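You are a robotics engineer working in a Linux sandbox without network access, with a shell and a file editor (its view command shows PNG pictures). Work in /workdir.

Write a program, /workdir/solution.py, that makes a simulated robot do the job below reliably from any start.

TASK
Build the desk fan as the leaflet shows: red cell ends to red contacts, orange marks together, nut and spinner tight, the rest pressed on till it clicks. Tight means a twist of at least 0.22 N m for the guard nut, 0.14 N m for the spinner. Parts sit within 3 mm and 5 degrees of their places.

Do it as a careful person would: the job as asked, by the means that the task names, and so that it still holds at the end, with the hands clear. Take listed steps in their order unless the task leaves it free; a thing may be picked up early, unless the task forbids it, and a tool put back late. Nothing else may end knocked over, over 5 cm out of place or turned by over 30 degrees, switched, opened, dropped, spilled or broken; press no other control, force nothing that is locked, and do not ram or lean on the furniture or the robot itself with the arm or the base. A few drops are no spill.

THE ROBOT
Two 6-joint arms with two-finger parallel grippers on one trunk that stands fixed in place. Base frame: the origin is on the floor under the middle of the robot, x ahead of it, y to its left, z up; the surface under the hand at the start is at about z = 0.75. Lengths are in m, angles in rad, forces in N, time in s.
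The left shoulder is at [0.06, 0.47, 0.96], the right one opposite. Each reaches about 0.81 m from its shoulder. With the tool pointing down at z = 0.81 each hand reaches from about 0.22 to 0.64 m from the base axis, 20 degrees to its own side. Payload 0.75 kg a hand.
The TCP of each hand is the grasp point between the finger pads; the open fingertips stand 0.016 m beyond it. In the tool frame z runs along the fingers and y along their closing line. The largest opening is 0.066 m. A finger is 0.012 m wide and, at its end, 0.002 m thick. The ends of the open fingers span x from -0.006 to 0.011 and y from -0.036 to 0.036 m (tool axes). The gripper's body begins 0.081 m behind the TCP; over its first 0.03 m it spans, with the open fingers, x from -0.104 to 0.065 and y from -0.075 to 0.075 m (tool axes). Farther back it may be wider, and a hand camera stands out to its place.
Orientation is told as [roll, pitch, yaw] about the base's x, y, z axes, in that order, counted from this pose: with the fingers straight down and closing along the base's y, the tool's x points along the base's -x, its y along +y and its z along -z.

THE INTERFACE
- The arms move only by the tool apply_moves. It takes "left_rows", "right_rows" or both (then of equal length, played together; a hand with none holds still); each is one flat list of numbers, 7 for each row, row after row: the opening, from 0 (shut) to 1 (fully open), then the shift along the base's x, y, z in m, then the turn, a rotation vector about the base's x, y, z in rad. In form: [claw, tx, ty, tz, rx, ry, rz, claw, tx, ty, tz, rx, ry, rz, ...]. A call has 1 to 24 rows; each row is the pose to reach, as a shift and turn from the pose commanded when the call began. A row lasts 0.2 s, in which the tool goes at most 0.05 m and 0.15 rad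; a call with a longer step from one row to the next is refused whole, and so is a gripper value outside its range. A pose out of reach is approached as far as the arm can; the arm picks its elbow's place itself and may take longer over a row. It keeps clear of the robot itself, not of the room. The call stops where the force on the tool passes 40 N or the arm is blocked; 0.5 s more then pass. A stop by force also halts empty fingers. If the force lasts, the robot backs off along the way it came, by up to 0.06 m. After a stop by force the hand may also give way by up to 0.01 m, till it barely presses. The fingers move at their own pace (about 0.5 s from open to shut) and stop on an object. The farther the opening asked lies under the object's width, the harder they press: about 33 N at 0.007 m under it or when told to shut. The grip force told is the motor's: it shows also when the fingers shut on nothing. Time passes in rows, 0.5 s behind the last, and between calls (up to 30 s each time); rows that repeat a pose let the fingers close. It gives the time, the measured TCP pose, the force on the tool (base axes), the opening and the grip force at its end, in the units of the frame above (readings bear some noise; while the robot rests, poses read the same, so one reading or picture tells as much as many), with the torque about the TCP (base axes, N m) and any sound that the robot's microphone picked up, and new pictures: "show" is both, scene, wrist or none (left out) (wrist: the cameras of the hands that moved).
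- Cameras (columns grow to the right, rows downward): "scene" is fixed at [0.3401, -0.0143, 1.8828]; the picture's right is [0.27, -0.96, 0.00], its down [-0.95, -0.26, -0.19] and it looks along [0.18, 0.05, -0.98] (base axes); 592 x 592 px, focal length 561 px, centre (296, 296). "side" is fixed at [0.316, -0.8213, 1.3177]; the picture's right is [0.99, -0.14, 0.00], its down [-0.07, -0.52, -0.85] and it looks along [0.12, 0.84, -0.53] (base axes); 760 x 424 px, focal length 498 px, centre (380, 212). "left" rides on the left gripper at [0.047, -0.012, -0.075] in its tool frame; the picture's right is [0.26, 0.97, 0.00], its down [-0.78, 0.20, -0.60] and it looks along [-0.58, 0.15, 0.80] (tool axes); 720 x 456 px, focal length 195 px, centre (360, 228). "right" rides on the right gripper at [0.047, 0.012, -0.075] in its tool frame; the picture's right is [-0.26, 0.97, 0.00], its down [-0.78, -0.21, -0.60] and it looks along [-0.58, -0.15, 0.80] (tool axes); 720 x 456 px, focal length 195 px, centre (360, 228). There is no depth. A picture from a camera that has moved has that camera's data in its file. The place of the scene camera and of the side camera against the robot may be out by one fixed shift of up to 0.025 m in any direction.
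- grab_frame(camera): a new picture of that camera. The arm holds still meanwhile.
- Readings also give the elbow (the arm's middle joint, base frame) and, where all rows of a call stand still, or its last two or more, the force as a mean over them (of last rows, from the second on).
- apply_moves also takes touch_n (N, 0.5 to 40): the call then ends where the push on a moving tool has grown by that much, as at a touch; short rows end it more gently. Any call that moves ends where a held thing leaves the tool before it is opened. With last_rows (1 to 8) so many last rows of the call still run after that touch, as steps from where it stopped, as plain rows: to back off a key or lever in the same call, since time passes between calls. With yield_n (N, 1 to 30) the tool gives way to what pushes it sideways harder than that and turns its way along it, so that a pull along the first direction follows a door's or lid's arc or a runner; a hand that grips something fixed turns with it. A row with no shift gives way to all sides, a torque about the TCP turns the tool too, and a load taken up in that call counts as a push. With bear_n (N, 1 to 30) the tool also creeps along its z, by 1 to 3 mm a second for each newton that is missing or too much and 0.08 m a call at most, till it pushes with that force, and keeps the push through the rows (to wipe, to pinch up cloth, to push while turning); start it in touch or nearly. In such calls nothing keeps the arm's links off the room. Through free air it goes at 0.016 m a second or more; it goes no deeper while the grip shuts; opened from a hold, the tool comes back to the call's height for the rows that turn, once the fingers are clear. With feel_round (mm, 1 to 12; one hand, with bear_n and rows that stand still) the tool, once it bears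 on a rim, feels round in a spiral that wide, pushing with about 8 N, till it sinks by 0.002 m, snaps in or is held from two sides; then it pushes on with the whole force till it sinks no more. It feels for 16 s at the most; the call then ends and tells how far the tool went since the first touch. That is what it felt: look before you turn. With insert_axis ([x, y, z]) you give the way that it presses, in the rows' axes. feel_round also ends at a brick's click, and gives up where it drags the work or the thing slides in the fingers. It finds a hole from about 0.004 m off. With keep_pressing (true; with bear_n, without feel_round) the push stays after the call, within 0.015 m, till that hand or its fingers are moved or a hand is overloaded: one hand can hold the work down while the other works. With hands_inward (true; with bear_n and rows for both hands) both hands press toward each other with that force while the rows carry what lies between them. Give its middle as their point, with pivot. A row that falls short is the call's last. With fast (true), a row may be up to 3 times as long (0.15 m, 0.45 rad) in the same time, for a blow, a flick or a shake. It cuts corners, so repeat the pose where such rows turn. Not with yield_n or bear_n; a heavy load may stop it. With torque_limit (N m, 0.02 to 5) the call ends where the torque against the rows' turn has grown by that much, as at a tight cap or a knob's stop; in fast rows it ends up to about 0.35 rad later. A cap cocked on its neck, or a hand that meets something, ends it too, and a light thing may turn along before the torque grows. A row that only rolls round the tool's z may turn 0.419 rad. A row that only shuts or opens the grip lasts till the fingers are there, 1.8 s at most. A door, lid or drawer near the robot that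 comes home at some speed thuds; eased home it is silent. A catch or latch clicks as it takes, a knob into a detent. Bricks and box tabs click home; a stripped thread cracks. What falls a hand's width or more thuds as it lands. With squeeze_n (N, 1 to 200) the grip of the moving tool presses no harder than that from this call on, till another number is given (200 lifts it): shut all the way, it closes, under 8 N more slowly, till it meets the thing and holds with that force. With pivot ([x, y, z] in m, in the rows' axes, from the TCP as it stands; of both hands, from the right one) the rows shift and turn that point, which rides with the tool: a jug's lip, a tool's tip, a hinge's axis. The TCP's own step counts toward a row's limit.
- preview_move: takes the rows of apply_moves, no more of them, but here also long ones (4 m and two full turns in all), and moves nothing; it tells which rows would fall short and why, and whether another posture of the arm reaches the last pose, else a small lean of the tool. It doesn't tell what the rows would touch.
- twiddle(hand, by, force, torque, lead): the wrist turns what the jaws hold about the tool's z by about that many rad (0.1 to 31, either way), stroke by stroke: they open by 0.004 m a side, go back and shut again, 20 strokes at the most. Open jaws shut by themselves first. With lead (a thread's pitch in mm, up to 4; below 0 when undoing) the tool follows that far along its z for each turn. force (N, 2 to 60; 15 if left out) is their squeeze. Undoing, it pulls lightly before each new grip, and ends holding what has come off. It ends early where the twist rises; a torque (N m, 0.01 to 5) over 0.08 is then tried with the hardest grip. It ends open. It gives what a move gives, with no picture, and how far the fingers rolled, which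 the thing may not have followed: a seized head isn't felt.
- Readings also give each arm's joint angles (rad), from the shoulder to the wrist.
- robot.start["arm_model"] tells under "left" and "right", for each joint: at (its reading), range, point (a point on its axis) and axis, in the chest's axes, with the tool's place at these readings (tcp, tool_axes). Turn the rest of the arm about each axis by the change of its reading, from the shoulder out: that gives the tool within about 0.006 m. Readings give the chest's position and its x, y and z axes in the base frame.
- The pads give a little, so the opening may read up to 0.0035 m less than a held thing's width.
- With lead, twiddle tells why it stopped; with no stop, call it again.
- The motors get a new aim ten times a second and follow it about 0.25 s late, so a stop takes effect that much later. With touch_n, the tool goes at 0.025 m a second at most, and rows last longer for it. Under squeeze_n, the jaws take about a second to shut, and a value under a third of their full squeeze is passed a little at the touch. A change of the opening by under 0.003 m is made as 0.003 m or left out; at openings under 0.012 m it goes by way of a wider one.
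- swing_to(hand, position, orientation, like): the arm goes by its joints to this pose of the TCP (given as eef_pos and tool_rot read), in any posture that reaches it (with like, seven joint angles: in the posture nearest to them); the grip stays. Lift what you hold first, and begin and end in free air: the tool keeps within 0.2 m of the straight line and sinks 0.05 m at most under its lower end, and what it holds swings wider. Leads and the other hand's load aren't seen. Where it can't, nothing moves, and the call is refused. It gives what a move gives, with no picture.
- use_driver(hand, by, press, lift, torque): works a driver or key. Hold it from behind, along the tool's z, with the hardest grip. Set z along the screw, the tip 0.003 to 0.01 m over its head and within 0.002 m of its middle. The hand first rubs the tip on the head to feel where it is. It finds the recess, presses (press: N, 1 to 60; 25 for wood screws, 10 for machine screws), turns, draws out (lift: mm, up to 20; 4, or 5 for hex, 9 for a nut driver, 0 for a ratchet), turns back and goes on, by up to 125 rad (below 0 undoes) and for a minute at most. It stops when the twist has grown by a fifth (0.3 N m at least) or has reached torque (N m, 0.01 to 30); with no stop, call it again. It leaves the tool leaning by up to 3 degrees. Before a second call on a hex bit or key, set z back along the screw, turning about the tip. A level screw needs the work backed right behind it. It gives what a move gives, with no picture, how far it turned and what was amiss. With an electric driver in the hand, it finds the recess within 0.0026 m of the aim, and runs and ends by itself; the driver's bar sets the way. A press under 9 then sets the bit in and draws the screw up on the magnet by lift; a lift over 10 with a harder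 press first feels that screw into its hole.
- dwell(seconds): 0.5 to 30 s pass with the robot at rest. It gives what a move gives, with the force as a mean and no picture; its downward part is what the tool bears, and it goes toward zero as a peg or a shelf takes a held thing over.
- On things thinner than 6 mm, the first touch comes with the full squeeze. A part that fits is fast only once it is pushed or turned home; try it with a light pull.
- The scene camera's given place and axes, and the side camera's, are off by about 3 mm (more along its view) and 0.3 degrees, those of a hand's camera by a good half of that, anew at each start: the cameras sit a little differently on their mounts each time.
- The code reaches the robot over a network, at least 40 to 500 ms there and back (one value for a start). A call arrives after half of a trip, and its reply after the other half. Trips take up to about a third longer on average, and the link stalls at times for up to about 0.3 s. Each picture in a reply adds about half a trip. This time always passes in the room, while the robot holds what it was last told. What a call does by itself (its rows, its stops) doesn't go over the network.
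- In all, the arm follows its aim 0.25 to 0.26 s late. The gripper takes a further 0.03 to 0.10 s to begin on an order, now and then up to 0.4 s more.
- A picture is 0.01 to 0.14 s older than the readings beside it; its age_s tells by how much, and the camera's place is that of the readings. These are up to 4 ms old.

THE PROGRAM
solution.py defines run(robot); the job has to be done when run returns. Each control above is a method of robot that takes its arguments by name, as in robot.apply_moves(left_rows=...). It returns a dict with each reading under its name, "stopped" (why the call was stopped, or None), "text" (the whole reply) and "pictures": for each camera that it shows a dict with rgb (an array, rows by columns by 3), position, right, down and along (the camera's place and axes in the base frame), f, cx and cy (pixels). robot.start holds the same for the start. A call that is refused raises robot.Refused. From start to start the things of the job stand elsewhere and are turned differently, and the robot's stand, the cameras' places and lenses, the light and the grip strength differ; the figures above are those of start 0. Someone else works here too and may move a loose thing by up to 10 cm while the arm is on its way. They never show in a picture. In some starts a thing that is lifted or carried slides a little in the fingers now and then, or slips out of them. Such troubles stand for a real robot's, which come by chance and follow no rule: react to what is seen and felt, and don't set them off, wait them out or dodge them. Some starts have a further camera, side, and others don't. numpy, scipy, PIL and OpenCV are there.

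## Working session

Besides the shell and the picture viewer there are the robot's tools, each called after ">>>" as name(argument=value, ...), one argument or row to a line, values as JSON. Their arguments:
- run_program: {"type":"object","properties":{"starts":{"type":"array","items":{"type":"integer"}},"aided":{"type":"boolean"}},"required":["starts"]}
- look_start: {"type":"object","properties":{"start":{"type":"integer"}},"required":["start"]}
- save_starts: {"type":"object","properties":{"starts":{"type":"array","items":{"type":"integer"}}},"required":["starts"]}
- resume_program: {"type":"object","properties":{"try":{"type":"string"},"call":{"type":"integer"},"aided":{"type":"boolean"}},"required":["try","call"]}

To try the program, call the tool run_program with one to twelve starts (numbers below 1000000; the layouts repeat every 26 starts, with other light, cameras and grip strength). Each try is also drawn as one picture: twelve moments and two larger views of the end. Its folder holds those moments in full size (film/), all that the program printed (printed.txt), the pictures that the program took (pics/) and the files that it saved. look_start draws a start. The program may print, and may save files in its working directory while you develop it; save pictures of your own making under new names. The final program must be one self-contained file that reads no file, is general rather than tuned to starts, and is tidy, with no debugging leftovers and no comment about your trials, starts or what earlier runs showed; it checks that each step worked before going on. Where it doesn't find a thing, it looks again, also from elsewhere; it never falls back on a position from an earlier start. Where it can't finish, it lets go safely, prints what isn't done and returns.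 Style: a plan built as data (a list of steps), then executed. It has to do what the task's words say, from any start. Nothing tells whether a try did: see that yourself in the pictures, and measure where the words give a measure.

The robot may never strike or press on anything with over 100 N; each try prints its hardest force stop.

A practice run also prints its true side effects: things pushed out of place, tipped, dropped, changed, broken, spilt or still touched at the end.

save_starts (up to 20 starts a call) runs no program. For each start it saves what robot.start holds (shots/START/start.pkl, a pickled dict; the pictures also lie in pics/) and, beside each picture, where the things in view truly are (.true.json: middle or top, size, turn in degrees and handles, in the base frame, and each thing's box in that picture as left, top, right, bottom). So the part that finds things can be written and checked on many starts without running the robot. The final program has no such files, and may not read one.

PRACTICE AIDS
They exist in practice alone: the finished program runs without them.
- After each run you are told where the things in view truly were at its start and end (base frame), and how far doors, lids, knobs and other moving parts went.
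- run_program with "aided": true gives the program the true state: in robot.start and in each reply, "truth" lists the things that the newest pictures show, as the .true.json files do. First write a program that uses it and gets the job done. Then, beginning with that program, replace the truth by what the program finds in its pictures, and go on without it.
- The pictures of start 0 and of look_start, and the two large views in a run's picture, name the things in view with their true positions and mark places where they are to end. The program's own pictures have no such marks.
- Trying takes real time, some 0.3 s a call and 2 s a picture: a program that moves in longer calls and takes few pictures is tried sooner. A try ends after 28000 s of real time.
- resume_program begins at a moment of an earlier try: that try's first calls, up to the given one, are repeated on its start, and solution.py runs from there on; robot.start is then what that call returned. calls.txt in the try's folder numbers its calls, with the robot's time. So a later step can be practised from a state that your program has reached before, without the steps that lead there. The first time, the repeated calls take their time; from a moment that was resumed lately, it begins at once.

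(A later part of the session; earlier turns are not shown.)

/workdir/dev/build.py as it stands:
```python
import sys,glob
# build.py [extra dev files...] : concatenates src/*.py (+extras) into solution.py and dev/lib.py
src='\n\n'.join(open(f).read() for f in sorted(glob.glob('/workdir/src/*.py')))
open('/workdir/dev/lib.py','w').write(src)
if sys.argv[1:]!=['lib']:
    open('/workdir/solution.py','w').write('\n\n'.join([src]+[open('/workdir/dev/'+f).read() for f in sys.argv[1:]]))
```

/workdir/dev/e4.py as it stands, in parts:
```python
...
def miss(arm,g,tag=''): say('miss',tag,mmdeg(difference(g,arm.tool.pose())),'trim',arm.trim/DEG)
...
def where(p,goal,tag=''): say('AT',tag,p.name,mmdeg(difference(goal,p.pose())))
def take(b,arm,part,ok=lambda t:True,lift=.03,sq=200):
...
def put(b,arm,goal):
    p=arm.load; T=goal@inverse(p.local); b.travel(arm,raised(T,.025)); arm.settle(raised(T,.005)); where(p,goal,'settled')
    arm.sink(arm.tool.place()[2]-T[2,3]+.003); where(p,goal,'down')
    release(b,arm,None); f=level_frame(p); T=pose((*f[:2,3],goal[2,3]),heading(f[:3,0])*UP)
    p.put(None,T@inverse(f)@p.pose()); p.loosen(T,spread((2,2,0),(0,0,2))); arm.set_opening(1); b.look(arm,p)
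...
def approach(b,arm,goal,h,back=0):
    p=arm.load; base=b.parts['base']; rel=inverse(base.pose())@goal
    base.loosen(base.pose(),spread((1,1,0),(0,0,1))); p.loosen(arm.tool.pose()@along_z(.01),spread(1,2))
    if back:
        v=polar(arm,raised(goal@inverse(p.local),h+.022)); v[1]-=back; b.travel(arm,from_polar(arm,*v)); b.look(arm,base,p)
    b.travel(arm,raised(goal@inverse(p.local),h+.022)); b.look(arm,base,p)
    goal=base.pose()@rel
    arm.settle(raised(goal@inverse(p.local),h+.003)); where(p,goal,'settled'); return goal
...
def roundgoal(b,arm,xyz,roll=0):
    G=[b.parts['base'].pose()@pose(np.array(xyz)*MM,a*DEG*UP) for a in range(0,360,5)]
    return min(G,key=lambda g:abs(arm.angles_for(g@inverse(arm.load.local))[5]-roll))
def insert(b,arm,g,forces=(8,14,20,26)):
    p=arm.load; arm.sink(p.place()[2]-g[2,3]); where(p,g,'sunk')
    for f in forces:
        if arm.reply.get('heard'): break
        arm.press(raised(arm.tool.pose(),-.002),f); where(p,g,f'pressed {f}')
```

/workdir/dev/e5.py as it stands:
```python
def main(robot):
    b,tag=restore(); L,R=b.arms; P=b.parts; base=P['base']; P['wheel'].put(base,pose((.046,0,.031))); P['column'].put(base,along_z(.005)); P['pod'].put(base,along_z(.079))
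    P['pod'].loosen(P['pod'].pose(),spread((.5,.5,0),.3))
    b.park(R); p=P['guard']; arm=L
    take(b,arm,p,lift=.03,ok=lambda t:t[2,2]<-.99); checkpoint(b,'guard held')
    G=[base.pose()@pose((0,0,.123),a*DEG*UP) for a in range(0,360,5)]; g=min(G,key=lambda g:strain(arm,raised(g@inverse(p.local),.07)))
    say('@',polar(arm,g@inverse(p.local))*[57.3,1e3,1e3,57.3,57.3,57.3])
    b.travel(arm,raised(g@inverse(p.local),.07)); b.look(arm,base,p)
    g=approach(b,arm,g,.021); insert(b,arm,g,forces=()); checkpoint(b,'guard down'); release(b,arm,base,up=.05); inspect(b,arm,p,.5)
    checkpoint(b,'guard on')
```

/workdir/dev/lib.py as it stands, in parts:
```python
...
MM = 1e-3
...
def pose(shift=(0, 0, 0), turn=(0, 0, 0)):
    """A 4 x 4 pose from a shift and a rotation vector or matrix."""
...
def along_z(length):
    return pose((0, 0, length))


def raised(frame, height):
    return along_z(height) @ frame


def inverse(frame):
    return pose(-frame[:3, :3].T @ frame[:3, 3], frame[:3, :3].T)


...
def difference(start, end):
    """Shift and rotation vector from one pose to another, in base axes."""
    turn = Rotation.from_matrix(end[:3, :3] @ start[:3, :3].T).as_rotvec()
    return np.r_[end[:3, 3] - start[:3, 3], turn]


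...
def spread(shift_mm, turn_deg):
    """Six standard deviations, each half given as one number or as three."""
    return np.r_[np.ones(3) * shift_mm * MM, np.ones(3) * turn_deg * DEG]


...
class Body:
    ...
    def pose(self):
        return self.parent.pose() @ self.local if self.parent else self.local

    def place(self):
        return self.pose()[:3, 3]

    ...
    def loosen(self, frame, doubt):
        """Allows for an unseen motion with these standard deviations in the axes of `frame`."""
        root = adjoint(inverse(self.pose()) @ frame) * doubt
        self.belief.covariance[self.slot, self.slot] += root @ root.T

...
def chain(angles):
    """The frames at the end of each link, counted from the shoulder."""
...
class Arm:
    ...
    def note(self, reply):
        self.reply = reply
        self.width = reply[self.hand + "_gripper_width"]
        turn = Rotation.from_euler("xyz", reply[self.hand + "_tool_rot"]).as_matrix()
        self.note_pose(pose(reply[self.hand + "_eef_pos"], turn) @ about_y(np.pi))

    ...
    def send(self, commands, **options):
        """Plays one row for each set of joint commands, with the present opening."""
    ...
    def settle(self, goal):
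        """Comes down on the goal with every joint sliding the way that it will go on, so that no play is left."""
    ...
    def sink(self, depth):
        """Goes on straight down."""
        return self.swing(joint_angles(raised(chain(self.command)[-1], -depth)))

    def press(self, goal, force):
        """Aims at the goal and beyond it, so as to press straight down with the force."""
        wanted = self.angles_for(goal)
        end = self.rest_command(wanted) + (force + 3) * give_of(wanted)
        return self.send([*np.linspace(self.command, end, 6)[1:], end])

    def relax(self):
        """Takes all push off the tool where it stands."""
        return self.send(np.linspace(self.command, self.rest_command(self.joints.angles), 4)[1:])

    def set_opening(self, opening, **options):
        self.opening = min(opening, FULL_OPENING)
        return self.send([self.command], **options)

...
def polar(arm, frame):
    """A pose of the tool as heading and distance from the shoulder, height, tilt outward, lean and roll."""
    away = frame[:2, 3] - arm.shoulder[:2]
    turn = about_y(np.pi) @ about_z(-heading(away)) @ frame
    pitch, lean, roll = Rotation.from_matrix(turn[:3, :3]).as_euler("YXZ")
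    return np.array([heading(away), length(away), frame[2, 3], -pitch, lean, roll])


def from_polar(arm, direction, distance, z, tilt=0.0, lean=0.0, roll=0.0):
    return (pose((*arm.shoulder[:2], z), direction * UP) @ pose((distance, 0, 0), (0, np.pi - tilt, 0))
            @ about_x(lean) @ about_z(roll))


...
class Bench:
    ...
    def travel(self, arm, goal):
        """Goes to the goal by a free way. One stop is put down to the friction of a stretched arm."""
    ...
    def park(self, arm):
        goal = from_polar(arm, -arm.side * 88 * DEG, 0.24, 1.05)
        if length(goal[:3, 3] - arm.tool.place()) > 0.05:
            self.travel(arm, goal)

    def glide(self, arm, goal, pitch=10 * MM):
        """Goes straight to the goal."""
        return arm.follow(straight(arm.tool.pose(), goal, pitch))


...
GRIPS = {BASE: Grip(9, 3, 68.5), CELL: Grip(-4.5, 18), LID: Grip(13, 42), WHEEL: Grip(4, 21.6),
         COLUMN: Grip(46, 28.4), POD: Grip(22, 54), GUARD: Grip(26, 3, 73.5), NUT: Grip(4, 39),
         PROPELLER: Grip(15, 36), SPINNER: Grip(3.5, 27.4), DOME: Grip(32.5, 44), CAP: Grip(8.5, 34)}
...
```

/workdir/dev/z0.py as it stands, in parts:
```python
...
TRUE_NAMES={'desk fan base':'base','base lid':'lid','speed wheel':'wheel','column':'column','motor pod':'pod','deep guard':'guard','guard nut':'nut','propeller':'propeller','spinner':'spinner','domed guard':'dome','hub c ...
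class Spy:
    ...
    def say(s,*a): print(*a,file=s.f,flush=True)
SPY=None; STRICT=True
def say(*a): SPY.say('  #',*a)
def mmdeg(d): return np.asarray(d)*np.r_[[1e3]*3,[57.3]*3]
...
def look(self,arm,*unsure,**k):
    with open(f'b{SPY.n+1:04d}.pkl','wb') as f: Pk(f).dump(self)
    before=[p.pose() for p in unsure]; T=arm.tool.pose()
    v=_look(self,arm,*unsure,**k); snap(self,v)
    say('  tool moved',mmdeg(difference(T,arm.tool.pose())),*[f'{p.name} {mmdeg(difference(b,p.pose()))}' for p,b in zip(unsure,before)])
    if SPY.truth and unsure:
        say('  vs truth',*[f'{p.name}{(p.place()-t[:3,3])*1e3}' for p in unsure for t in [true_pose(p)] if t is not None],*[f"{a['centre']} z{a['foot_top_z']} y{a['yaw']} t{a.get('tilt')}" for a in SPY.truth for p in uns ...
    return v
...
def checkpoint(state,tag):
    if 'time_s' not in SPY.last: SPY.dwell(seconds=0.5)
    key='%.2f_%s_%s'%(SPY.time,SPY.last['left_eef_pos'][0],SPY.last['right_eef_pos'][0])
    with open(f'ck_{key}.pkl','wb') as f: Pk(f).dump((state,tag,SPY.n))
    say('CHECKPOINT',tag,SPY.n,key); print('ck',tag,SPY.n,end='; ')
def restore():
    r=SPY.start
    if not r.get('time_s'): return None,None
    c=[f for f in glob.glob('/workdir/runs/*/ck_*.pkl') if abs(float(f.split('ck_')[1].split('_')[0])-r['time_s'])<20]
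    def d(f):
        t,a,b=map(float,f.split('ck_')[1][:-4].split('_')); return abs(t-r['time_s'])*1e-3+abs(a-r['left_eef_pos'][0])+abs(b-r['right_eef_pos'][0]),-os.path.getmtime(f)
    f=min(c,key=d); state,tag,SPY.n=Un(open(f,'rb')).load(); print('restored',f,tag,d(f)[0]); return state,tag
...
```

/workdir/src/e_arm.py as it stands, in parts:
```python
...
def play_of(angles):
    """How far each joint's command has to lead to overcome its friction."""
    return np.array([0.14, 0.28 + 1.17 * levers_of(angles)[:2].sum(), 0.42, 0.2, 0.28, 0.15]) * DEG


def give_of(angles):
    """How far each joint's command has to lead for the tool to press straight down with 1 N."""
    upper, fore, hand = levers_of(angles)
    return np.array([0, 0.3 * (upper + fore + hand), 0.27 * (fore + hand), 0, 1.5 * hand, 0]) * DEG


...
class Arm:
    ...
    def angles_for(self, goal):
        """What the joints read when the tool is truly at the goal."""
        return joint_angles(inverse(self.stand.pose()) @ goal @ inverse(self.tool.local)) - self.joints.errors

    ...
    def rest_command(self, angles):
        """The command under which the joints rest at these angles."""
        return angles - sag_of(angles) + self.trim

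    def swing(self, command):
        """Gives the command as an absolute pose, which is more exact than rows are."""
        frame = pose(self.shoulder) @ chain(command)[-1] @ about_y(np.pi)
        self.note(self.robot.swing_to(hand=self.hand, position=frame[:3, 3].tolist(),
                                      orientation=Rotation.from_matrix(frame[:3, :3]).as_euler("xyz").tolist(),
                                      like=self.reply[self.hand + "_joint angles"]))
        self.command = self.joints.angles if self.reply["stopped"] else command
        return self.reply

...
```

View /workdir/runs/026_start0/film.png

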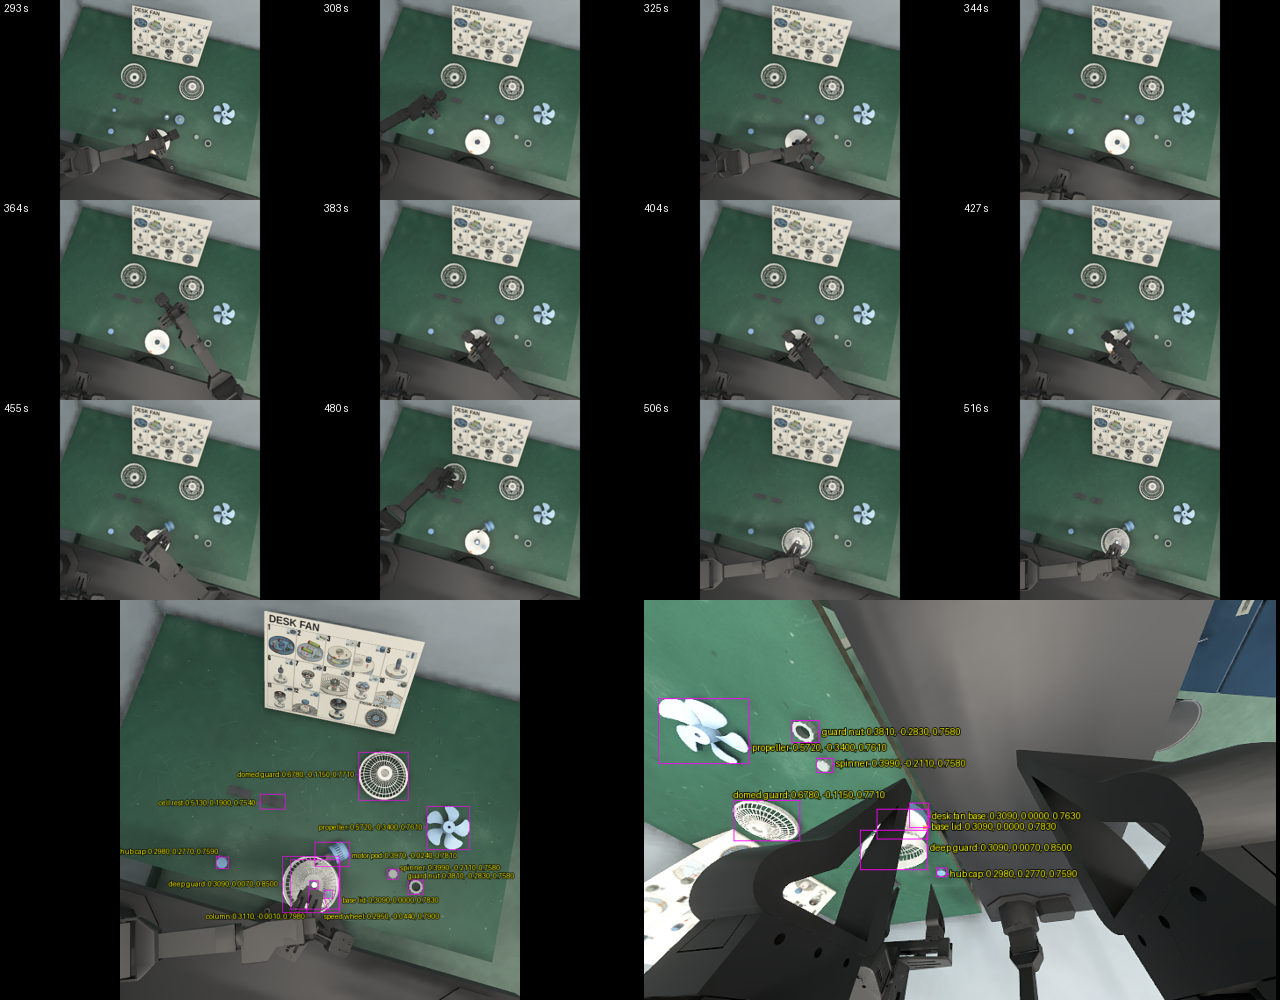

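```bash
cd /workdir && sed -i "s/^    b,tag=restore(); L,R=b.arms; P=b.parts; base=P\['base'\]; /    b,tag=restore(); L,R=b.arms; P=b.parts; base=P['base']; assert robot.start['right_gripper_width']>.04; release(b,R,base,up=.09); /" dev/e5.py && python dev/build.py z0.py e4.py e5.py
```

```text
(no output)
```

>>> resume_program(
  try="025_start0",
  call=220,
  aided=true,
)

```text
start 0: the program ran to its end; ended at 514 s after 34 calls; force stops 0; side effects: none; picture: runs/027_start0/film.png
truly, at the start (base frame, m): desk fan base middle [0.564, 0.05, 0.763], turned -90.0 degrees; deep guard middle [0.651, 0.242, 0.772], turned -178.0 degrees; propeller middle [0.572, -0.34, 0.761], turned 130.0 degrees; battery cell middle [0.441, 0.104, 0.759], turned 8.0 degrees; battery cell middle [0.462, 0.491, 0.759], turned 132.0 degrees; base lid middle [0.722, 0.431, 0.763], turned -112.0 degrees; speed wheel middle [0.421, 0.296, 0.759], turned 41.0 degrees; column middle [0.459, -0.015, 0.793], turned 161.0 degrees; motor pod middle [0.467, -0.091, 0.8], turned -134.0 degrees; guard nut middle [0.381, -0.283, 0.758], turned 36.0 degrees; spinner middle [0.399, -0.211, 0.758], turned -51.0 degrees; domed guard middle [0.678, -0.115, 0.771], turned -88.0 degrees; hub cap middle [0.298, 0.277, 0.759], turned -157.0 degrees; cell rest middle [0.513, 0.19, 0.754], turned -90.0 degrees; cell rest middle [0.513, 0.295, 0.754], turned -90.0 degrees
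truly, at the end (base frame, m): desk fan base middle [0.309, -0.001, 0.763], turned -110.0 degrees; deep guard middle [0.31, -0.001, 0.895], turned -170.0 degrees; propeller middle [0.572, -0.34, 0.761], turned 130.0 degrees; base lid middle [0.309, -0.001, 0.783], turned -110.0 degrees; speed wheel middle [0.295, -0.045, 0.79], turned -34.0 degrees; column middle [0.311, -0.002, 0.798], turned 169.0 degrees; motor pod middle [0.311, -0.002, 0.88], turned -115.0 degrees; guard nut middle [0.381, -0.283, 0.758], turned 36.0 degrees; spinner middle [0.399, -0.211, 0.758], turned -51.0 degrees; domed guard middle [0.678, -0.115, 0.771], turned -88.0 degrees; hub cap middle [0.298, 0.277, 0.759], turned -157.0 degrees; cell rest middle [0.513, 0.19, 0.754], turned -90.0 degrees
restored /workdir/runs/025_start0/ck_437.50_0.0647_0.3189.pkl pod pressed 9.999999999998899e-05
ck guard held 239; ck guard down 248; ck guard on 254;
```

```bash
cd /workdir && dev/S
```

```text
  # TAKE guard left 0.21 [-22.1 561.  792.    0.    0.   80.8]
  #   vs truth guard[ 0.5 -0.   0. ] [0.651, 0.242, 0.772] z[0.75, 0.794] y-178.0 t0
  # miss closed [0.2 0.3 1.4 0.2 0.1 0.3] trim [-0.   0.1 -0.3 -0.1  0.5  0. ]
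  #   vs truth guard[ 0.4 -0.2  1.6] [0.65, 0.246, 0.797] z[0.774, 0.82] y-174.0 t1
  # CHECKPOINT guard held 239 487.60_0.5796_0.0842
  # @ [-69.1 497.2 917.3  -0.1   0.1  28.4]
  #   vs truth base[0.5 0.8 0. ] guard[0.6 0.3 1.3] [0.309, -0.001, 0.763] z[0.75, 0.776] y-110.0 t0 [0.308, 0.0, 0.965] z[0.942, 0.988] y-169.0 t1
  #   vs truth base[0.4 0.5 0. ] guard[0.6 0.1 0. ] [0.309, -0.001, 0.763] z[0.75, 0.776] y-110.0 t0 [0.312, 0.002, 0.936] z[0.914, 0.959] y-169.0 t0
  # AT settled guard [-0.2 -0.  24.  -0.  -0.1 -0.1]
  # AT sunk guard [-0.  -0.4  0.1  0.  -0.1  0.1]
  # CHECKPOINT guard down 248 505.40_0.2337_0.0838
  #   vs truth base[0.3 0.2 0. ] guard[0.7 0.1 0.4] [0.309, -0.001, 0.763] z[0.75, 0.776] y-110.0 t0 [0.31, -0.001, 0.895] z[0.873, 0.917] y-170.0 t0
  # ON BASE guard [ -0.5  -0.1 123.4] 0.2
  # CHECKPOINT guard on 254 513.90_0.2326_0.0838
```

```bash
cd /workdir && cat > dev/e5.py <<'E'
def main(robot):
    b,tag=restore(); L,R=b.arms; P=b.parts; base=P['base']; P['guard'].put(P['pod'],along_z(.044))
    b.park(L); arm=R
    T=from_polar(R,*polar(R,base.pose())[:2],.876+.016); arm.opening=.036
    b.travel(R,raised(T,.075)); b.look(R,base); b.travel(R,raised(T,.025)); R.settle(raised(T,.005)); R.sink(.006); miss(R,T,'cl')
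    for f in (10,22): R.press(T,f); miss(R,T,'cl')
    R.relax(); b.glide(R,raised(T,.07))
    p=P['nut']; take(b,arm,p); checkpoint(b,'nut held')
    g=roundgoal(b,arm,(0,0,126)); b.travel(arm,raised(g@inverse(p.local),.065)); b.look(arm,base,p)
    g=approach(b,arm,g,.018); checkpoint(b,'nut over'); arm.sink(.012); where(p,g); arm.press(arm.tool.pose(),5); where(p,g); b.look(arm,p); checkpoint(b,'nut down')
E
python dev/build.py z0.py e4.py e5.py
```

```text
(no output)
```

>>> resume_program(
  try="027_start0",
  call=254,
  aided=true,
)

```text
start 0: the program ran to its end; ended at 596 s after 39 calls; force stops 0; side effects: df nut is still touched; picture: runs/028_start0/film.png
truly, at the start (base frame, m): desk fan base middle [0.564, 0.05, 0.763], turned -90.0 degrees; deep guard middle [0.651, 0.242, 0.772], turned -178.0 degrees; propeller middle [0.572, -0.34, 0.761], turned 130.0 degrees; battery cell middle [0.441, 0.104, 0.759], turned 8.0 degrees; battery cell middle [0.462, 0.491, 0.759], turned 132.0 degrees; base lid middle [0.722, 0.431, 0.763], turned -112.0 degrees; speed wheel middle [0.421, 0.296, 0.759], turned 41.0 degrees; column middle [0.459, -0.015, 0.793], turned 161.0 degrees; motor pod middle [0.467, -0.091, 0.8], turned -134.0 degrees; guard nut middle [0.381, -0.283, 0.758], turned 36.0 degrees; spinner middle [0.399, -0.211, 0.758], turned -51.0 degrees; domed guard middle [0.678, -0.115, 0.771], turned -88.0 degrees; hub cap middle [0.298, 0.277, 0.759], turned -157.0 degrees; cell rest middle [0.513, 0.19, 0.754], turned -90.0 degrees; cell rest middle [0.513, 0.295, 0.754], turned -90.0 degrees
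truly, at the end (base frame, m): desk fan base middle [0.309, -0.001, 0.763], turned -110.0 degrees; deep guard middle [0.31, -0.001, 0.895], turned -170.0 degrees; propeller middle [0.572, -0.34, 0.761], turned 130.0 degrees; base lid middle [0.309, -0.001, 0.783], turned -110.0 degrees; speed wheel middle [0.294, -0.044, 0.79], turned -35.0 degrees; column middle [0.31, -0.001, 0.798], turned 169.0 degrees; motor pod middle [0.31, -0.001, 0.88], turned -115.0 degrees; guard nut middle [0.31, -0.001, 0.892], turned 49.0 degrees; spinner middle [0.399, -0.211, 0.758], turned -51.0 degrees; domed guard middle [0.678, -0.115, 0.771], turned -88.0 degrees; hub cap middle [0.298, 0.277, 0.759], turned -157.0 degrees; cell rest middle [0.513, 0.19, 0.754], turned -90.0 degrees; cell rest middle [0.513, 0.295, 0.754], turned -90.0 degrees
restored /workdir/runs/027_start0/ck_513.90_0.2326_0.0838.pkl guard on 0.0
ck nut held 281; ck nut over 289; ck nut down 293;
```

```bash
cd /workdir && dev/S; dev/L | tail -12; dev/M -
```

```text
  #   vs truth base[0.1 0.4 0. ] [0.309, -0.001, 0.763] z[0.75, 0.776] y-110.0 t0
  # miss cl [-0.4 -0.3  0.3  0.2 -0.1  0. ] trim [-0.   0.  -0.1  0.1  0.1  0. ]
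  # miss cl [-0.2 -0.6  0.3  0.  -0.   0.1] trim [-0.   0.  -0.1  0.1  0.1  0. ]
  # miss cl [ 0.7 -0.8  0.5 -0.1  0.1 -0. ] trim [-0.   0.  -0.1  0.1  0.1  0. ]
  # TAKE nut right 0.0 [ 30.2 371.  770.    0.    0.   -5.8]
  #   vs truth nut[ 0.1 -0.4  0. ] [0.381, -0.283, 0.758] z[0.75, 0.766] y36.0 t0
  # miss closed [ 0.4 -1.3 -0.9 -0.5 -0.1  0.1] trim [ 0.1 -0.1  0.  -0.2  0.1  0.1]
  #   vs truth nut[ 1.3  0.8 -0.3] [0.382, -0.284, 0.79] z[0.782, 0.798] y36.0 t0
  # CHECKPOINT nut held 281 575.70_0.0671_0.3853
  #   vs truth base[0.1 0.4 0. ] nut[0.8 0.2 0.5] [0.309, -0.001, 0.763] z[0.75, 0.776] y-110.0 t0 [0.308, -0.002, 0.95] z[0.941, 0.959] y49.0 t2
  #   vs truth base[0.3 0.5 0. ] nut[0.  0.4 0.7] [0.309, -0.001, 0.763] z[0.75, 0.776] y-110.0 t0 [0.312, -0.002, 0.924] z[0.916, 0.933] y49.0 t2
  # AT settled nut [-0.7 -0.1 20.3  0.1  0.2 -0.1]
  # CHECKPOINT nut over 289 590.30_0.0671_0.319
  # AT  nut [-0.   0.3  8.8  0.1  0.1 -0.2]
  # AT  nut [-0.3  0.2  7.6  0.1  0.  -0.2]
  #   vs truth nut[ 0.7 -0.4 -0.2] [0.31, -0.001, 0.892] z[0.884, 0.9] y49.0 t0
  # CHECKPOINT nut down 293 595.80_0.0669_0.3194
289 t=590.3 swing_to  -> p=[319.0, -9.1, 912.7] F=[1.7, 3.5, 4.7] Mz=0.0 w=37.7 g=29.0  [1.3s]
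  # AT settled nut [-0.7 -0.1 20.3  0.1  0.2 -0.1]
  # CHECKPOINT nut over 289 590.30_0.0671_0.319
290 t=591.5 swing_to  -> p=[319.7, -8.9, 901.2] F=[0.2, 2.1, 5.8] Mz=0.0 w=37.7 g=29.4  [1.4s]
  # AT  nut [-0.   0.3  8.8  0.1  0.1 -0.2]
291 t=593.7  r=(6,[0.0,-1.0,-0.7,-4.3,-0.5,0.2,-0.1]) -> p=[319.4, -9.0, 900.0] F=[-0.6, 0.3, 8.4] Mz=0.02 w=37.7 g=29.4  [3.4s]
  # AT  nut [-0.3  0.2  7.6  0.1  0.  -0.2]
  # look  pod:0.40 guard:0.61 nut:0.44 spinner:0.57 dome:0.72
  #   tool moved [ 0.4 -0.3  0.2 -0.1 -0.  -0. ] nut [ 0.3 -0.4  0.2  0.1  0.1 -0. ]
  #   vs truth nut[ 0.7 -0.4 -0.2] [0.31, -0.001, 0.892] z[0.884, 0.9] y49.0 t0
293 t=595.8 dwell seconds=0.5 ->  [2.0s]
  # CHECKPOINT nut down 293 595.80_0.0669_0.3194
```

```bash
cd /workdir && cat >> dev/e4.py <<'E'
def tr(*names,cam='side'):
    SPY.grab_frame(camera=cam); say('@',*[f"{TRUE_NAMES[a['name']]} {a['centre'][:2]} z{a['foot_top_z']} y{a['yaw']} t{a.get('tilt')};" for a in SPY.truth if TRUE_NAMES.get(a['name']) in names])
E
cat > dev/e5.py <<'E'
def main(robot):
    b,tag=restore(); L,R=b.arms; P=b.parts; base=P['base']
    for i in range(6):
        r=robot.twiddle(hand='right',by=5,force=20,torque=.28,lead=2.5); R.note(r); say('@',r['right_eef_pos'],r['right_ft_torque'],{k:v for k,v in r.items() if not k.startswith(('left','right_','chest','text','pict','truth','right joints'))}); tr('base','nut','guard','pod')
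        if r['stopped']: break
E
python dev/build.py z0.py e4.py e5.py
```

```text
(no output)
```

>>> resume_program(
  try="028_start0",
  call=293,
  aided=true,
)

```text
start 0: the program ran to its end; ended at 629 s after 2 calls; force stops 0; side effects: df nut is still touched; picture: runs/029_start0/film.png
truly, at the start (base frame, m): desk fan base middle [0.564, 0.05, 0.763], turned -90.0 degrees; deep guard middle [0.651, 0.242, 0.772], turned -178.0 degrees; propeller middle [0.572, -0.34, 0.761], turned 130.0 degrees; battery cell middle [0.441, 0.104, 0.759], turned 8.0 degrees; battery cell middle [0.462, 0.491, 0.759], turned 132.0 degrees; base lid middle [0.722, 0.431, 0.763], turned -112.0 degrees; speed wheel middle [0.421, 0.296, 0.759], turned 41.0 degrees; column middle [0.459, -0.015, 0.793], turned 161.0 degrees; motor pod middle [0.467, -0.091, 0.8], turned -134.0 degrees; guard nut middle [0.381, -0.283, 0.758], turned 36.0 degrees; spinner middle [0.399, -0.211, 0.758], turned -51.0 degrees; domed guard middle [0.678, -0.115, 0.771], turned -88.0 degrees; hub cap middle [0.298, 0.277, 0.759], turned -157.0 degrees; cell rest middle [0.513, 0.19, 0.754], turned -90.0 degrees; cell rest middle [0.513, 0.295, 0.754], turned -90.0 degrees
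truly, at the end (base frame, m): desk fan base middle [0.307, -0.003, 0.763], turned -113.0 degrees; deep guard middle [0.308, -0.004, 0.896], turned -173.0 degrees; propeller middle [0.572, -0.34, 0.761], turned 130.0 degrees; base lid middle [0.307, -0.003, 0.783], turned -113.0 degrees; speed wheel middle [0.29, -0.046, 0.79], turned -38.0 degrees; column middle [0.308, -0.004, 0.798], turned 166.0 degrees; motor pod middle [0.308, -0.004, 0.88], turned -118.0 degrees; guard nut middle [0.308, -0.004, 0.891], turned -99.0 degrees; spinner middle [0.399, -0.211, 0.758], turned -51.0 degrees; domed guard middle [0.678, -0.115, 0.771], turned -88.0 degrees; hub cap middle [0.298, 0.277, 0.759], turned -157.0 degrees; cell rest middle [0.513, 0.19, 0.754], turned -90.0 degrees; cell rest middle [0.513, 0.295, 0.754], turned -90.0 degrees
restored /workdir/runs/028_start0/ck_595.80_0.0669_0.3194.pkl nut down 0.0004000000000000392
```

```bash
cd /workdir && W=600 dev/L | grep @
```

```text
  # @ [0.317, -0.0117, 0.9053] [0.12, -0.04, 0.07] {'stopped': 'the arm has no room for the strokes', 'time_s': 628.1, 'fingers rolled': 2.845, 'strokes': 5}
  # @ base [0.307, -0.003] z[0.75, 0.776] y-113.0 t0; guard [0.308, -0.004] z[0.873, 0.918] y-173.0 t0; pod [0.308, -0.004] z[0.829, 0.931] y-118.0 t0; nut [0.308, -0.004] z[0.883, 0.899] y-98.0 t0;
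```

```bash
cd /workdir && cat >> dev/e4.py <<'E'
def roll(arm,to,pace,**k):
    c=arm.command.copy(); n=1+int(abs(to-c[5])/pace)
    return arm.send([np.r_[c[:5],a] for a in np.linspace(c[5],to,n+1)[1:]],**k)
def stroke(b,arm,p,sense=1,lim=.12,pace=.25,span=1.5,f=3):
    base=b.parts['base']; arm.relax(); arm.set_opening((GRIPS[p.shape].width+12)*MM); roll(arm,-sense*span,.4)
    arm.set_opening(0); arm.press(arm.tool.pose(),f); c=arm.command.copy(); r=roll(arm,sense*span,pace,torque_limit=lim)
    if r['stopped']: arm.command=np.r_[c[:5],arm.joints.angles[5]]
    say('@',arm.tool.place()*1e3,r['right_ft_torque'],r['right_force'],r['stopped'],r.get('heard')); tr('base',p.name); return r
E
cat > dev/e5.py <<'E'
def main(robot):
    b,tag=restore(); L,R=b.arms; P=b.parts; base=P['base']; p=P['nut']
    for a in (-2.8,-2.2,-1.6,1.6,2.2,2.8):
        say('@',a,robot.preview_move(right_rows=[0,*difference(chain(R.command)[-1],chain(np.r_[R.command[:5],a])[-1]).tolist()])['text'][:300].replace('\n','|'))
    for i in range(9):
        if stroke(b,R,p)['stopped']: break
        checkpoint(b,f'stroke {i}')
    checkpoint(b,'snug')
E
python dev/build.py z0.py e4.py e5.py
```

```text
(no output)
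```

>>> resume_program(
  try="028_start0",
  call=293,
  aided=true,
)

```text
start 0: the program ran to its end; ended at 730 s after 70 calls; force stops 0; side effects: df rear is still touched; df nut is still touched; picture: runs/030_start0/film.png
truly, at the start (base frame, m): desk fan base middle [0.564, 0.05, 0.763], turned -90.0 degrees; deep guard middle [0.651, 0.242, 0.772], turned -178.0 degrees; propeller middle [0.572, -0.34, 0.761], turned 130.0 degrees; battery cell middle [0.441, 0.104, 0.759], turned 8.0 degrees; battery cell middle [0.462, 0.491, 0.759], turned 132.0 degrees; base lid middle [0.722, 0.431, 0.763], turned -112.0 degrees; speed wheel middle [0.421, 0.296, 0.759], turned 41.0 degrees; column middle [0.459, -0.015, 0.793], turned 161.0 degrees; motor pod middle [0.467, -0.091, 0.8], turned -134.0 degrees; guard nut middle [0.381, -0.283, 0.758], turned 36.0 degrees; spinner middle [0.399, -0.211, 0.758], turned -51.0 degrees; domed guard middle [0.678, -0.115, 0.771], turned -88.0 degrees; hub cap middle [0.298, 0.277, 0.759], turned -157.0 degrees; cell rest middle [0.513, 0.19, 0.754], turned -90.0 degrees; cell rest middle [0.513, 0.295, 0.754], turned -90.0 degrees
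truly, at the end (base frame, m): desk fan base middle [0.304, -0.001, 0.763], turned -115.0 degrees; deep guard middle [0.306, -0.001, 0.895], turned -100.0 degrees; propeller middle [0.572, -0.34, 0.761], turned 130.0 degrees; base lid middle [0.304, -0.001, 0.783], turned -115.0 degrees; speed wheel middle [0.286, -0.044, 0.79], turned -39.0 degrees; column middle [0.305, -0.002, 0.798], turned 165.0 degrees; motor pod middle [0.305, -0.002, 0.88], turned -119.0 degrees; guard nut middle [0.305, -0.002, 0.887], turned 146.0 degrees; spinner middle [0.399, -0.211, 0.758], turned -51.0 degrees; domed guard middle [0.678, -0.115, 0.771], turned -88.0 degrees; hub cap middle [0.298, 0.277, 0.759], turned -157.0 degrees; cell rest middle [0.513, 0.19, 0.754], turned -90.0 degrees; cell rest middle [0.513, 0.295, 0.754], turned -90.0 degrees
restored /workdir/runs/028_start0/ck_595.80_0.0669_0.3194.pkl nut down 0.0004000000000000392
ck stroke 0 307; ck stroke 1 315; ck stroke 2 323; ck stroke 3 331; ck stroke 4 339; ck stroke 5 347; ck stroke 6 355; ck snug 363;
```

```bash
cd /workdir && W=400 dev/L | grep @
```

```text
  # @ -2.8 every row is in reach
  # @ -2.2 every row is in reach
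  # @ -1.6 every row is in reach
  # @ 1.6 every row is in reach
  # @ 2.2 every row is in reach
  # @ 2.8 every row is in reach
  # @ [309.6  -0.2 900.3] [0.38, 0.16, 0.07] [8.2, 15.9, 9.1] None None
  # @ base [0.308, -0.001] z[0.75, 0.777] y-111.0 t0; nut [0.309, -0.001] z[0.883, 0.9] y-106.0 t1;
  # @ [308.5   0.3 899.5] [0.58, -0.01, 0.07] [-0.4, 0.1, 6.1] None None
  # @ base [0.307, -0.001] z[0.75, 0.778] y-112.0 t1; nut [0.308, 0.0] z[0.883, 0.9] y83.0 t1;
  # @ [307.4  -0.  898.3] [0.86, -0.26, 0.05] [-6.7, -11.9, 0.6] None None
  # @ base [0.306, -0.001] z[0.75, 0.777] y-113.0 t0; nut [0.308, -0.001] z[0.882, 0.899] y-92.0 t1;
  # @ [307.8   0.2 897.4] [0.75, -0.11, 0.07] [-1.6, -3.9, 4.3] None None
  # @ base [0.305, -0.001] z[0.75, 0.777] y-114.0 t1; nut [0.307, 0.0] z[0.882, 0.898] y95.0 t1;
  # @ [306.5   0.4 896. ] [0.33, 0.23, 0.02] [6.7, 12.0, 9.6] None None
  # @ base [0.306, -0.001] z[0.75, 0.777] y-114.0 t0; nut [0.307, 0.0] z[0.881, 0.897] y-73.0 t1;
  # @ [307.1  -0.3 895.3] [0.42, 0.09, 0.04] [4.2, 6.2, 8.1] None None
  # @ base [0.305, -0.001] z[0.75, 0.777] y-115.0 t1; nut [0.306, 0.0] z[0.88, 0.897] y114.0 t1;
  # @ [304.5  -0.5 893.5] [0.23, 0.01, 0.01] [1.5, 2.5, 5.4] None None
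  # @ base [0.305, -0.001] z[0.75, 0.776] y-115.0 t0; nut [0.306, -0.001] z[0.88, 0.896] y-59.0 t0;
  # @ [304.6  -0.9 892.5] [0.15, 0.1, -0.13] [3.4, 7.2, 1.3] stopped in row 13 (right hand): the torque grew by the amount asked; the commanded pose is now the measured one None
  # @ base [0.304, -0.001] z[0.75, 0.776] y-115.0 t0; nut [0.305, -0.002] z[0.879, 0.895] y146.0 t0;
```

```bash
cd /workdir && python - <<'E'
s=open('src/e_arm.py').read()
s=s.replace('''like=self.reply[self.hand + "_joint angles"]))''','''like=np.insert(command, 2, 0).tolist()))''')
open('src/e_arm.py','w').write(s)
E
cat >> dev/e4.py <<'E'
def regrip(b,arm,p,z,r,sq):
    arm.set_opening((GRIPS[p.shape].width+14)*MM); ax=b.parts['pod'].pose()@along_z(z-.079)
    T=from_polar(arm,*polar(arm,ax)[:2],ax[2,3]+GRIPS[p.shape].height*MM+.016,0,0,r)
    w=arm.angles_for(raised(T,.012)); arm.swing(arm.rest_command(w)-play_of(w)*[0,1,0,0,0,0]); return T
def stroke(b,arm,p,z,sense=1,lim=.12,pace=.3,span=2.65,f=3,sq=15):
    base=b.parts['base']; regrip(b,arm,p,z,-sense*span,sq); p.put(b.parts['pod'],along_z(z-.079)); p.loosen(p.pose(),spread((0,0,1.5),0)); base.loosen(base.pose(),spread((1,1,0),(0,0,2))); b.look(arm)
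    ax=b.parts['pod'].pose()@along_z(z-.079); T=from_polar(arm,*polar(arm,ax)[:2],ax[2,3]+GRIPS[p.shape].height*MM+.016,0,0,-sense*span)
    arm.settle(T); e=mmdeg(difference(T,arm.tool.pose()))
    arm.set_opening(0,squeeze_n=sq); w=arm.joints.angles; arm.swing(arm.rest_command(w)+(f+3)*give_of(w)); r=roll(arm,sense*span,pace,torque_limit=lim); turned=arm.joints.angles[5]-w[5]
    say('@',round(z*1e3,1),round(p.local[2,3]*1e3+79,1),e[:3],arm.tool.place()*1e3,round(turned,2),r['right_ft_torque'],r['right_force'],(r['stopped'] or '')[:60],r.get('heard')); tr('base',p.name,'guard'); return r,turned
E
cat > dev/e5.py <<'E'
def main(robot):
    b,tag=restore(); L,R=b.arms; P=b.parts; base=P['base']; p=P['nut']; R.load=None; z=.134; R.relax()
    for i in range(10):
        r,t=stroke(b,R,p,z); z=max(.126,z-t/6.283*1.25e-3)
        if r['stopped']: break
    checkpoint(b,'snug')
E
python dev/build.py z0.py e4.py e5.py
```

```text
(no output)
```

>>> resume_program(
  try="028_start0",
  call=293,
  aided=true,
)

```text
start 0: the program ran to its end; ended at 757 s after 82 calls; force stops 0; side effects: df nut is still touched; picture: runs/031_start0/film.png
truly, at the start (base frame, m): desk fan base middle [0.564, 0.05, 0.763], turned -90.0 degrees; deep guard middle [0.651, 0.242, 0.772], turned -178.0 degrees; propeller middle [0.572, -0.34, 0.761], turned 130.0 degrees; battery cell middle [0.441, 0.104, 0.759], turned 8.0 degrees; battery cell middle [0.462, 0.491, 0.759], turned 132.0 degrees; base lid middle [0.722, 0.431, 0.763], turned -112.0 degrees; speed wheel middle [0.421, 0.296, 0.759], turned 41.0 degrees; column middle [0.459, -0.015, 0.793], turned 161.0 degrees; motor pod middle [0.467, -0.091, 0.8], turned -134.0 degrees; guard nut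 middle [0.381, -0.283, 0.758], turned 36.0 degrees; spinner middle [0.399, -0.211, 0.758], turned -51.0 degrees; domed guard middle [0.678, -0.115, 0.771], turned -88.0 degrees; hub cap middle [0.298, 0.277, 0.759], turned -157.0 degrees; cell rest middle [0.513, 0.19, 0.754], turned -90.0 degrees; cell rest middle [0.513, 0.295, 0.754], turned -90.0 degrees
truly, at the end (base frame, m): desk fan base middle [0.309, -0.004, 0.763], turned -124.0 degrees; deep guard middle [0.31, -0.005, 0.895], turned 176.0 degrees; propeller middle [0.572, -0.34, 0.761], turned 130.0 degrees; base lid middle [0.309, -0.004, 0.783], turned -124.0 degrees; speed wheel middle [0.285, -0.042, 0.79], turned -49.0 degrees; column middle [0.31, -0.004, 0.798], turned 155.0 degrees; motor pod middle [0.31, -0.004, 0.88], turned -129.0 degrees; guard nut middle [0.31, -0.004, 0.884], turned 32.0 degrees; spinner middle [0.399, -0.211, 0.758], turned -51.0 degrees; domed guard middle [0.678, -0.115, 0.771], turned -88.0 degrees; hub cap middle [0.298, 0.277, 0.759], turned -157.0 degrees; cell rest middle [0.513, 0.19, 0.754], turned -90.0 degrees; cell rest middle [0.513, 0.295, 0.754], turned -90.0 degrees
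restored /workdir/runs/028_start0/ck_595.80_0.0669_0.3194.pkl nut down 0.0004000000000000392
ck snug 375;
```

```bash
cd /workdir && W=400 dev/L | grep @; dev/L | grep look | tail -3
```

```text
  # @ 134.0 133.7 [ 0.1 -0.1  0.8] [309.3  -0.9 902.1] 5.25 [-0.36, 0.14, 0.07] [3.7, 5.3, 4.4]  None
  # @ base [0.309, -0.001] z[0.75, 0.776] y-110.0 t0; guard [0.31, -0.002] z[0.873, 0.918] y-170.0 t0; nut [0.31, -0.002] z[0.883, 0.899] y123.0 t0;
  # @ 133.0 133.0 [-0.   0.9  3.1] [309.3  -2.4 903.1] 5.25 [0.32, 0.0, 0.06] [-6.3, -10.1, -2.2]  None
  # @ base [0.309, -0.003] z[0.75, 0.776] y-112.0 t0; guard [0.31, -0.003] z[0.873, 0.918] y-172.0 t0; nut [0.31, -0.004] z[0.882, 0.898] y-177.0 t0;
  # @ 131.9 131.8 [0.4 0.  3.3] [309.   -1.6 902.7] 5.25 [0.44, -0.15, 0.03] [-1.6, -3.9, -0.3]  None
  # @ base [0.309, -0.002] z[0.75, 0.777] y-114.0 t0; guard [0.31, -0.003] z[0.873, 0.919] y-174.0 t1; nut [0.31, -0.003] z[0.881, 0.897] y-118.0 t1;
  # @ 130.9 130.5 [ 0.7 -0.5  1.8] [309.4  -2.5 899.3] 5.25 [-0.13, 0.0, 0.01] [0.7, 1.4, 4.4]  None
  # @ base [0.309, -0.002] z[0.75, 0.776] y-114.0 t0; guard [0.31, -0.004] z[0.873, 0.918] y-174.0 t0; nut [0.31, -0.003] z[0.88, 0.896] y-59.0 t0;
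  # @ 129.8 129.6 [-0.5 -0.6  1. ] [309.5  -3.  897.4] 5.25 [0.38, -0.22, 0.08] [-4.2, -8.8, -0.3]  None
  # @ base [0.308, -0.003] z[0.75, 0.776] y-114.0 t0; guard [0.31, -0.004] z[0.873, 0.918] y-174.0 t0; nut [0.31, -0.003] z[0.879, 0.895] y0.0 t0;
  # @ 128.8 128.8 [ 0.1 -0.2  2. ] [309.5  -4.  897.3] 5.25 [-0.02, 0.03, 0.06] [-3.8, -6.2, 1.7]  None
  # @ base [0.308, -0.003] z[0.75, 0.776] y-115.0 t0; guard [0.31, -0.005] z[0.873, 0.917] y-175.0 t0; nut [0.31, -0.004] z[0.878, 0.894] y59.0 t0;
  # @ 127.7 128.1 [ 0.8 -0.   3.4] [309.9  -4.1 897.6] 5.25 [0.18, -0.19, 0.06] [-7.6, -14.0, -0.8]  None
  # @ base [0.31, -0.004] z[0.75, 0.777] y-117.0 t0; guard [0.311, -0.006] z[0.873, 0.919] y-177.0 t0; nut [0.311, -0.006] z[0.877, 0.893] y118.0 t0;
  # @ 126.7 126.8 [ 0.7 -0.2  2.9] [311.4  -5.4 896.4] 1.45 [-0.04, 0.12, -0.21] [3.3, 6.5, 2.6] stopped in row 6 (right hand): the torque grew by the amount None
  # @ base [0.309, -0.004] z[0.75, 0.776] y-124.0 t0; guard [0.31, -0.005] z[0.873, 0.917] y176.0 t0; nut [0.31, -0.004] z[0.876, 0.892] y32.0 t0;
  # look  pod:0.55 guard:0.67 nut:0.38 spinner:0.65 cap:0.86
  # look  pod:0.45 guard:0.66 nut:0.39 spinner:0.65 cap:0.86
  # look  pod:0.47 guard:0.64 nut:0.41 spinner:0.57 cap:0.85
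```

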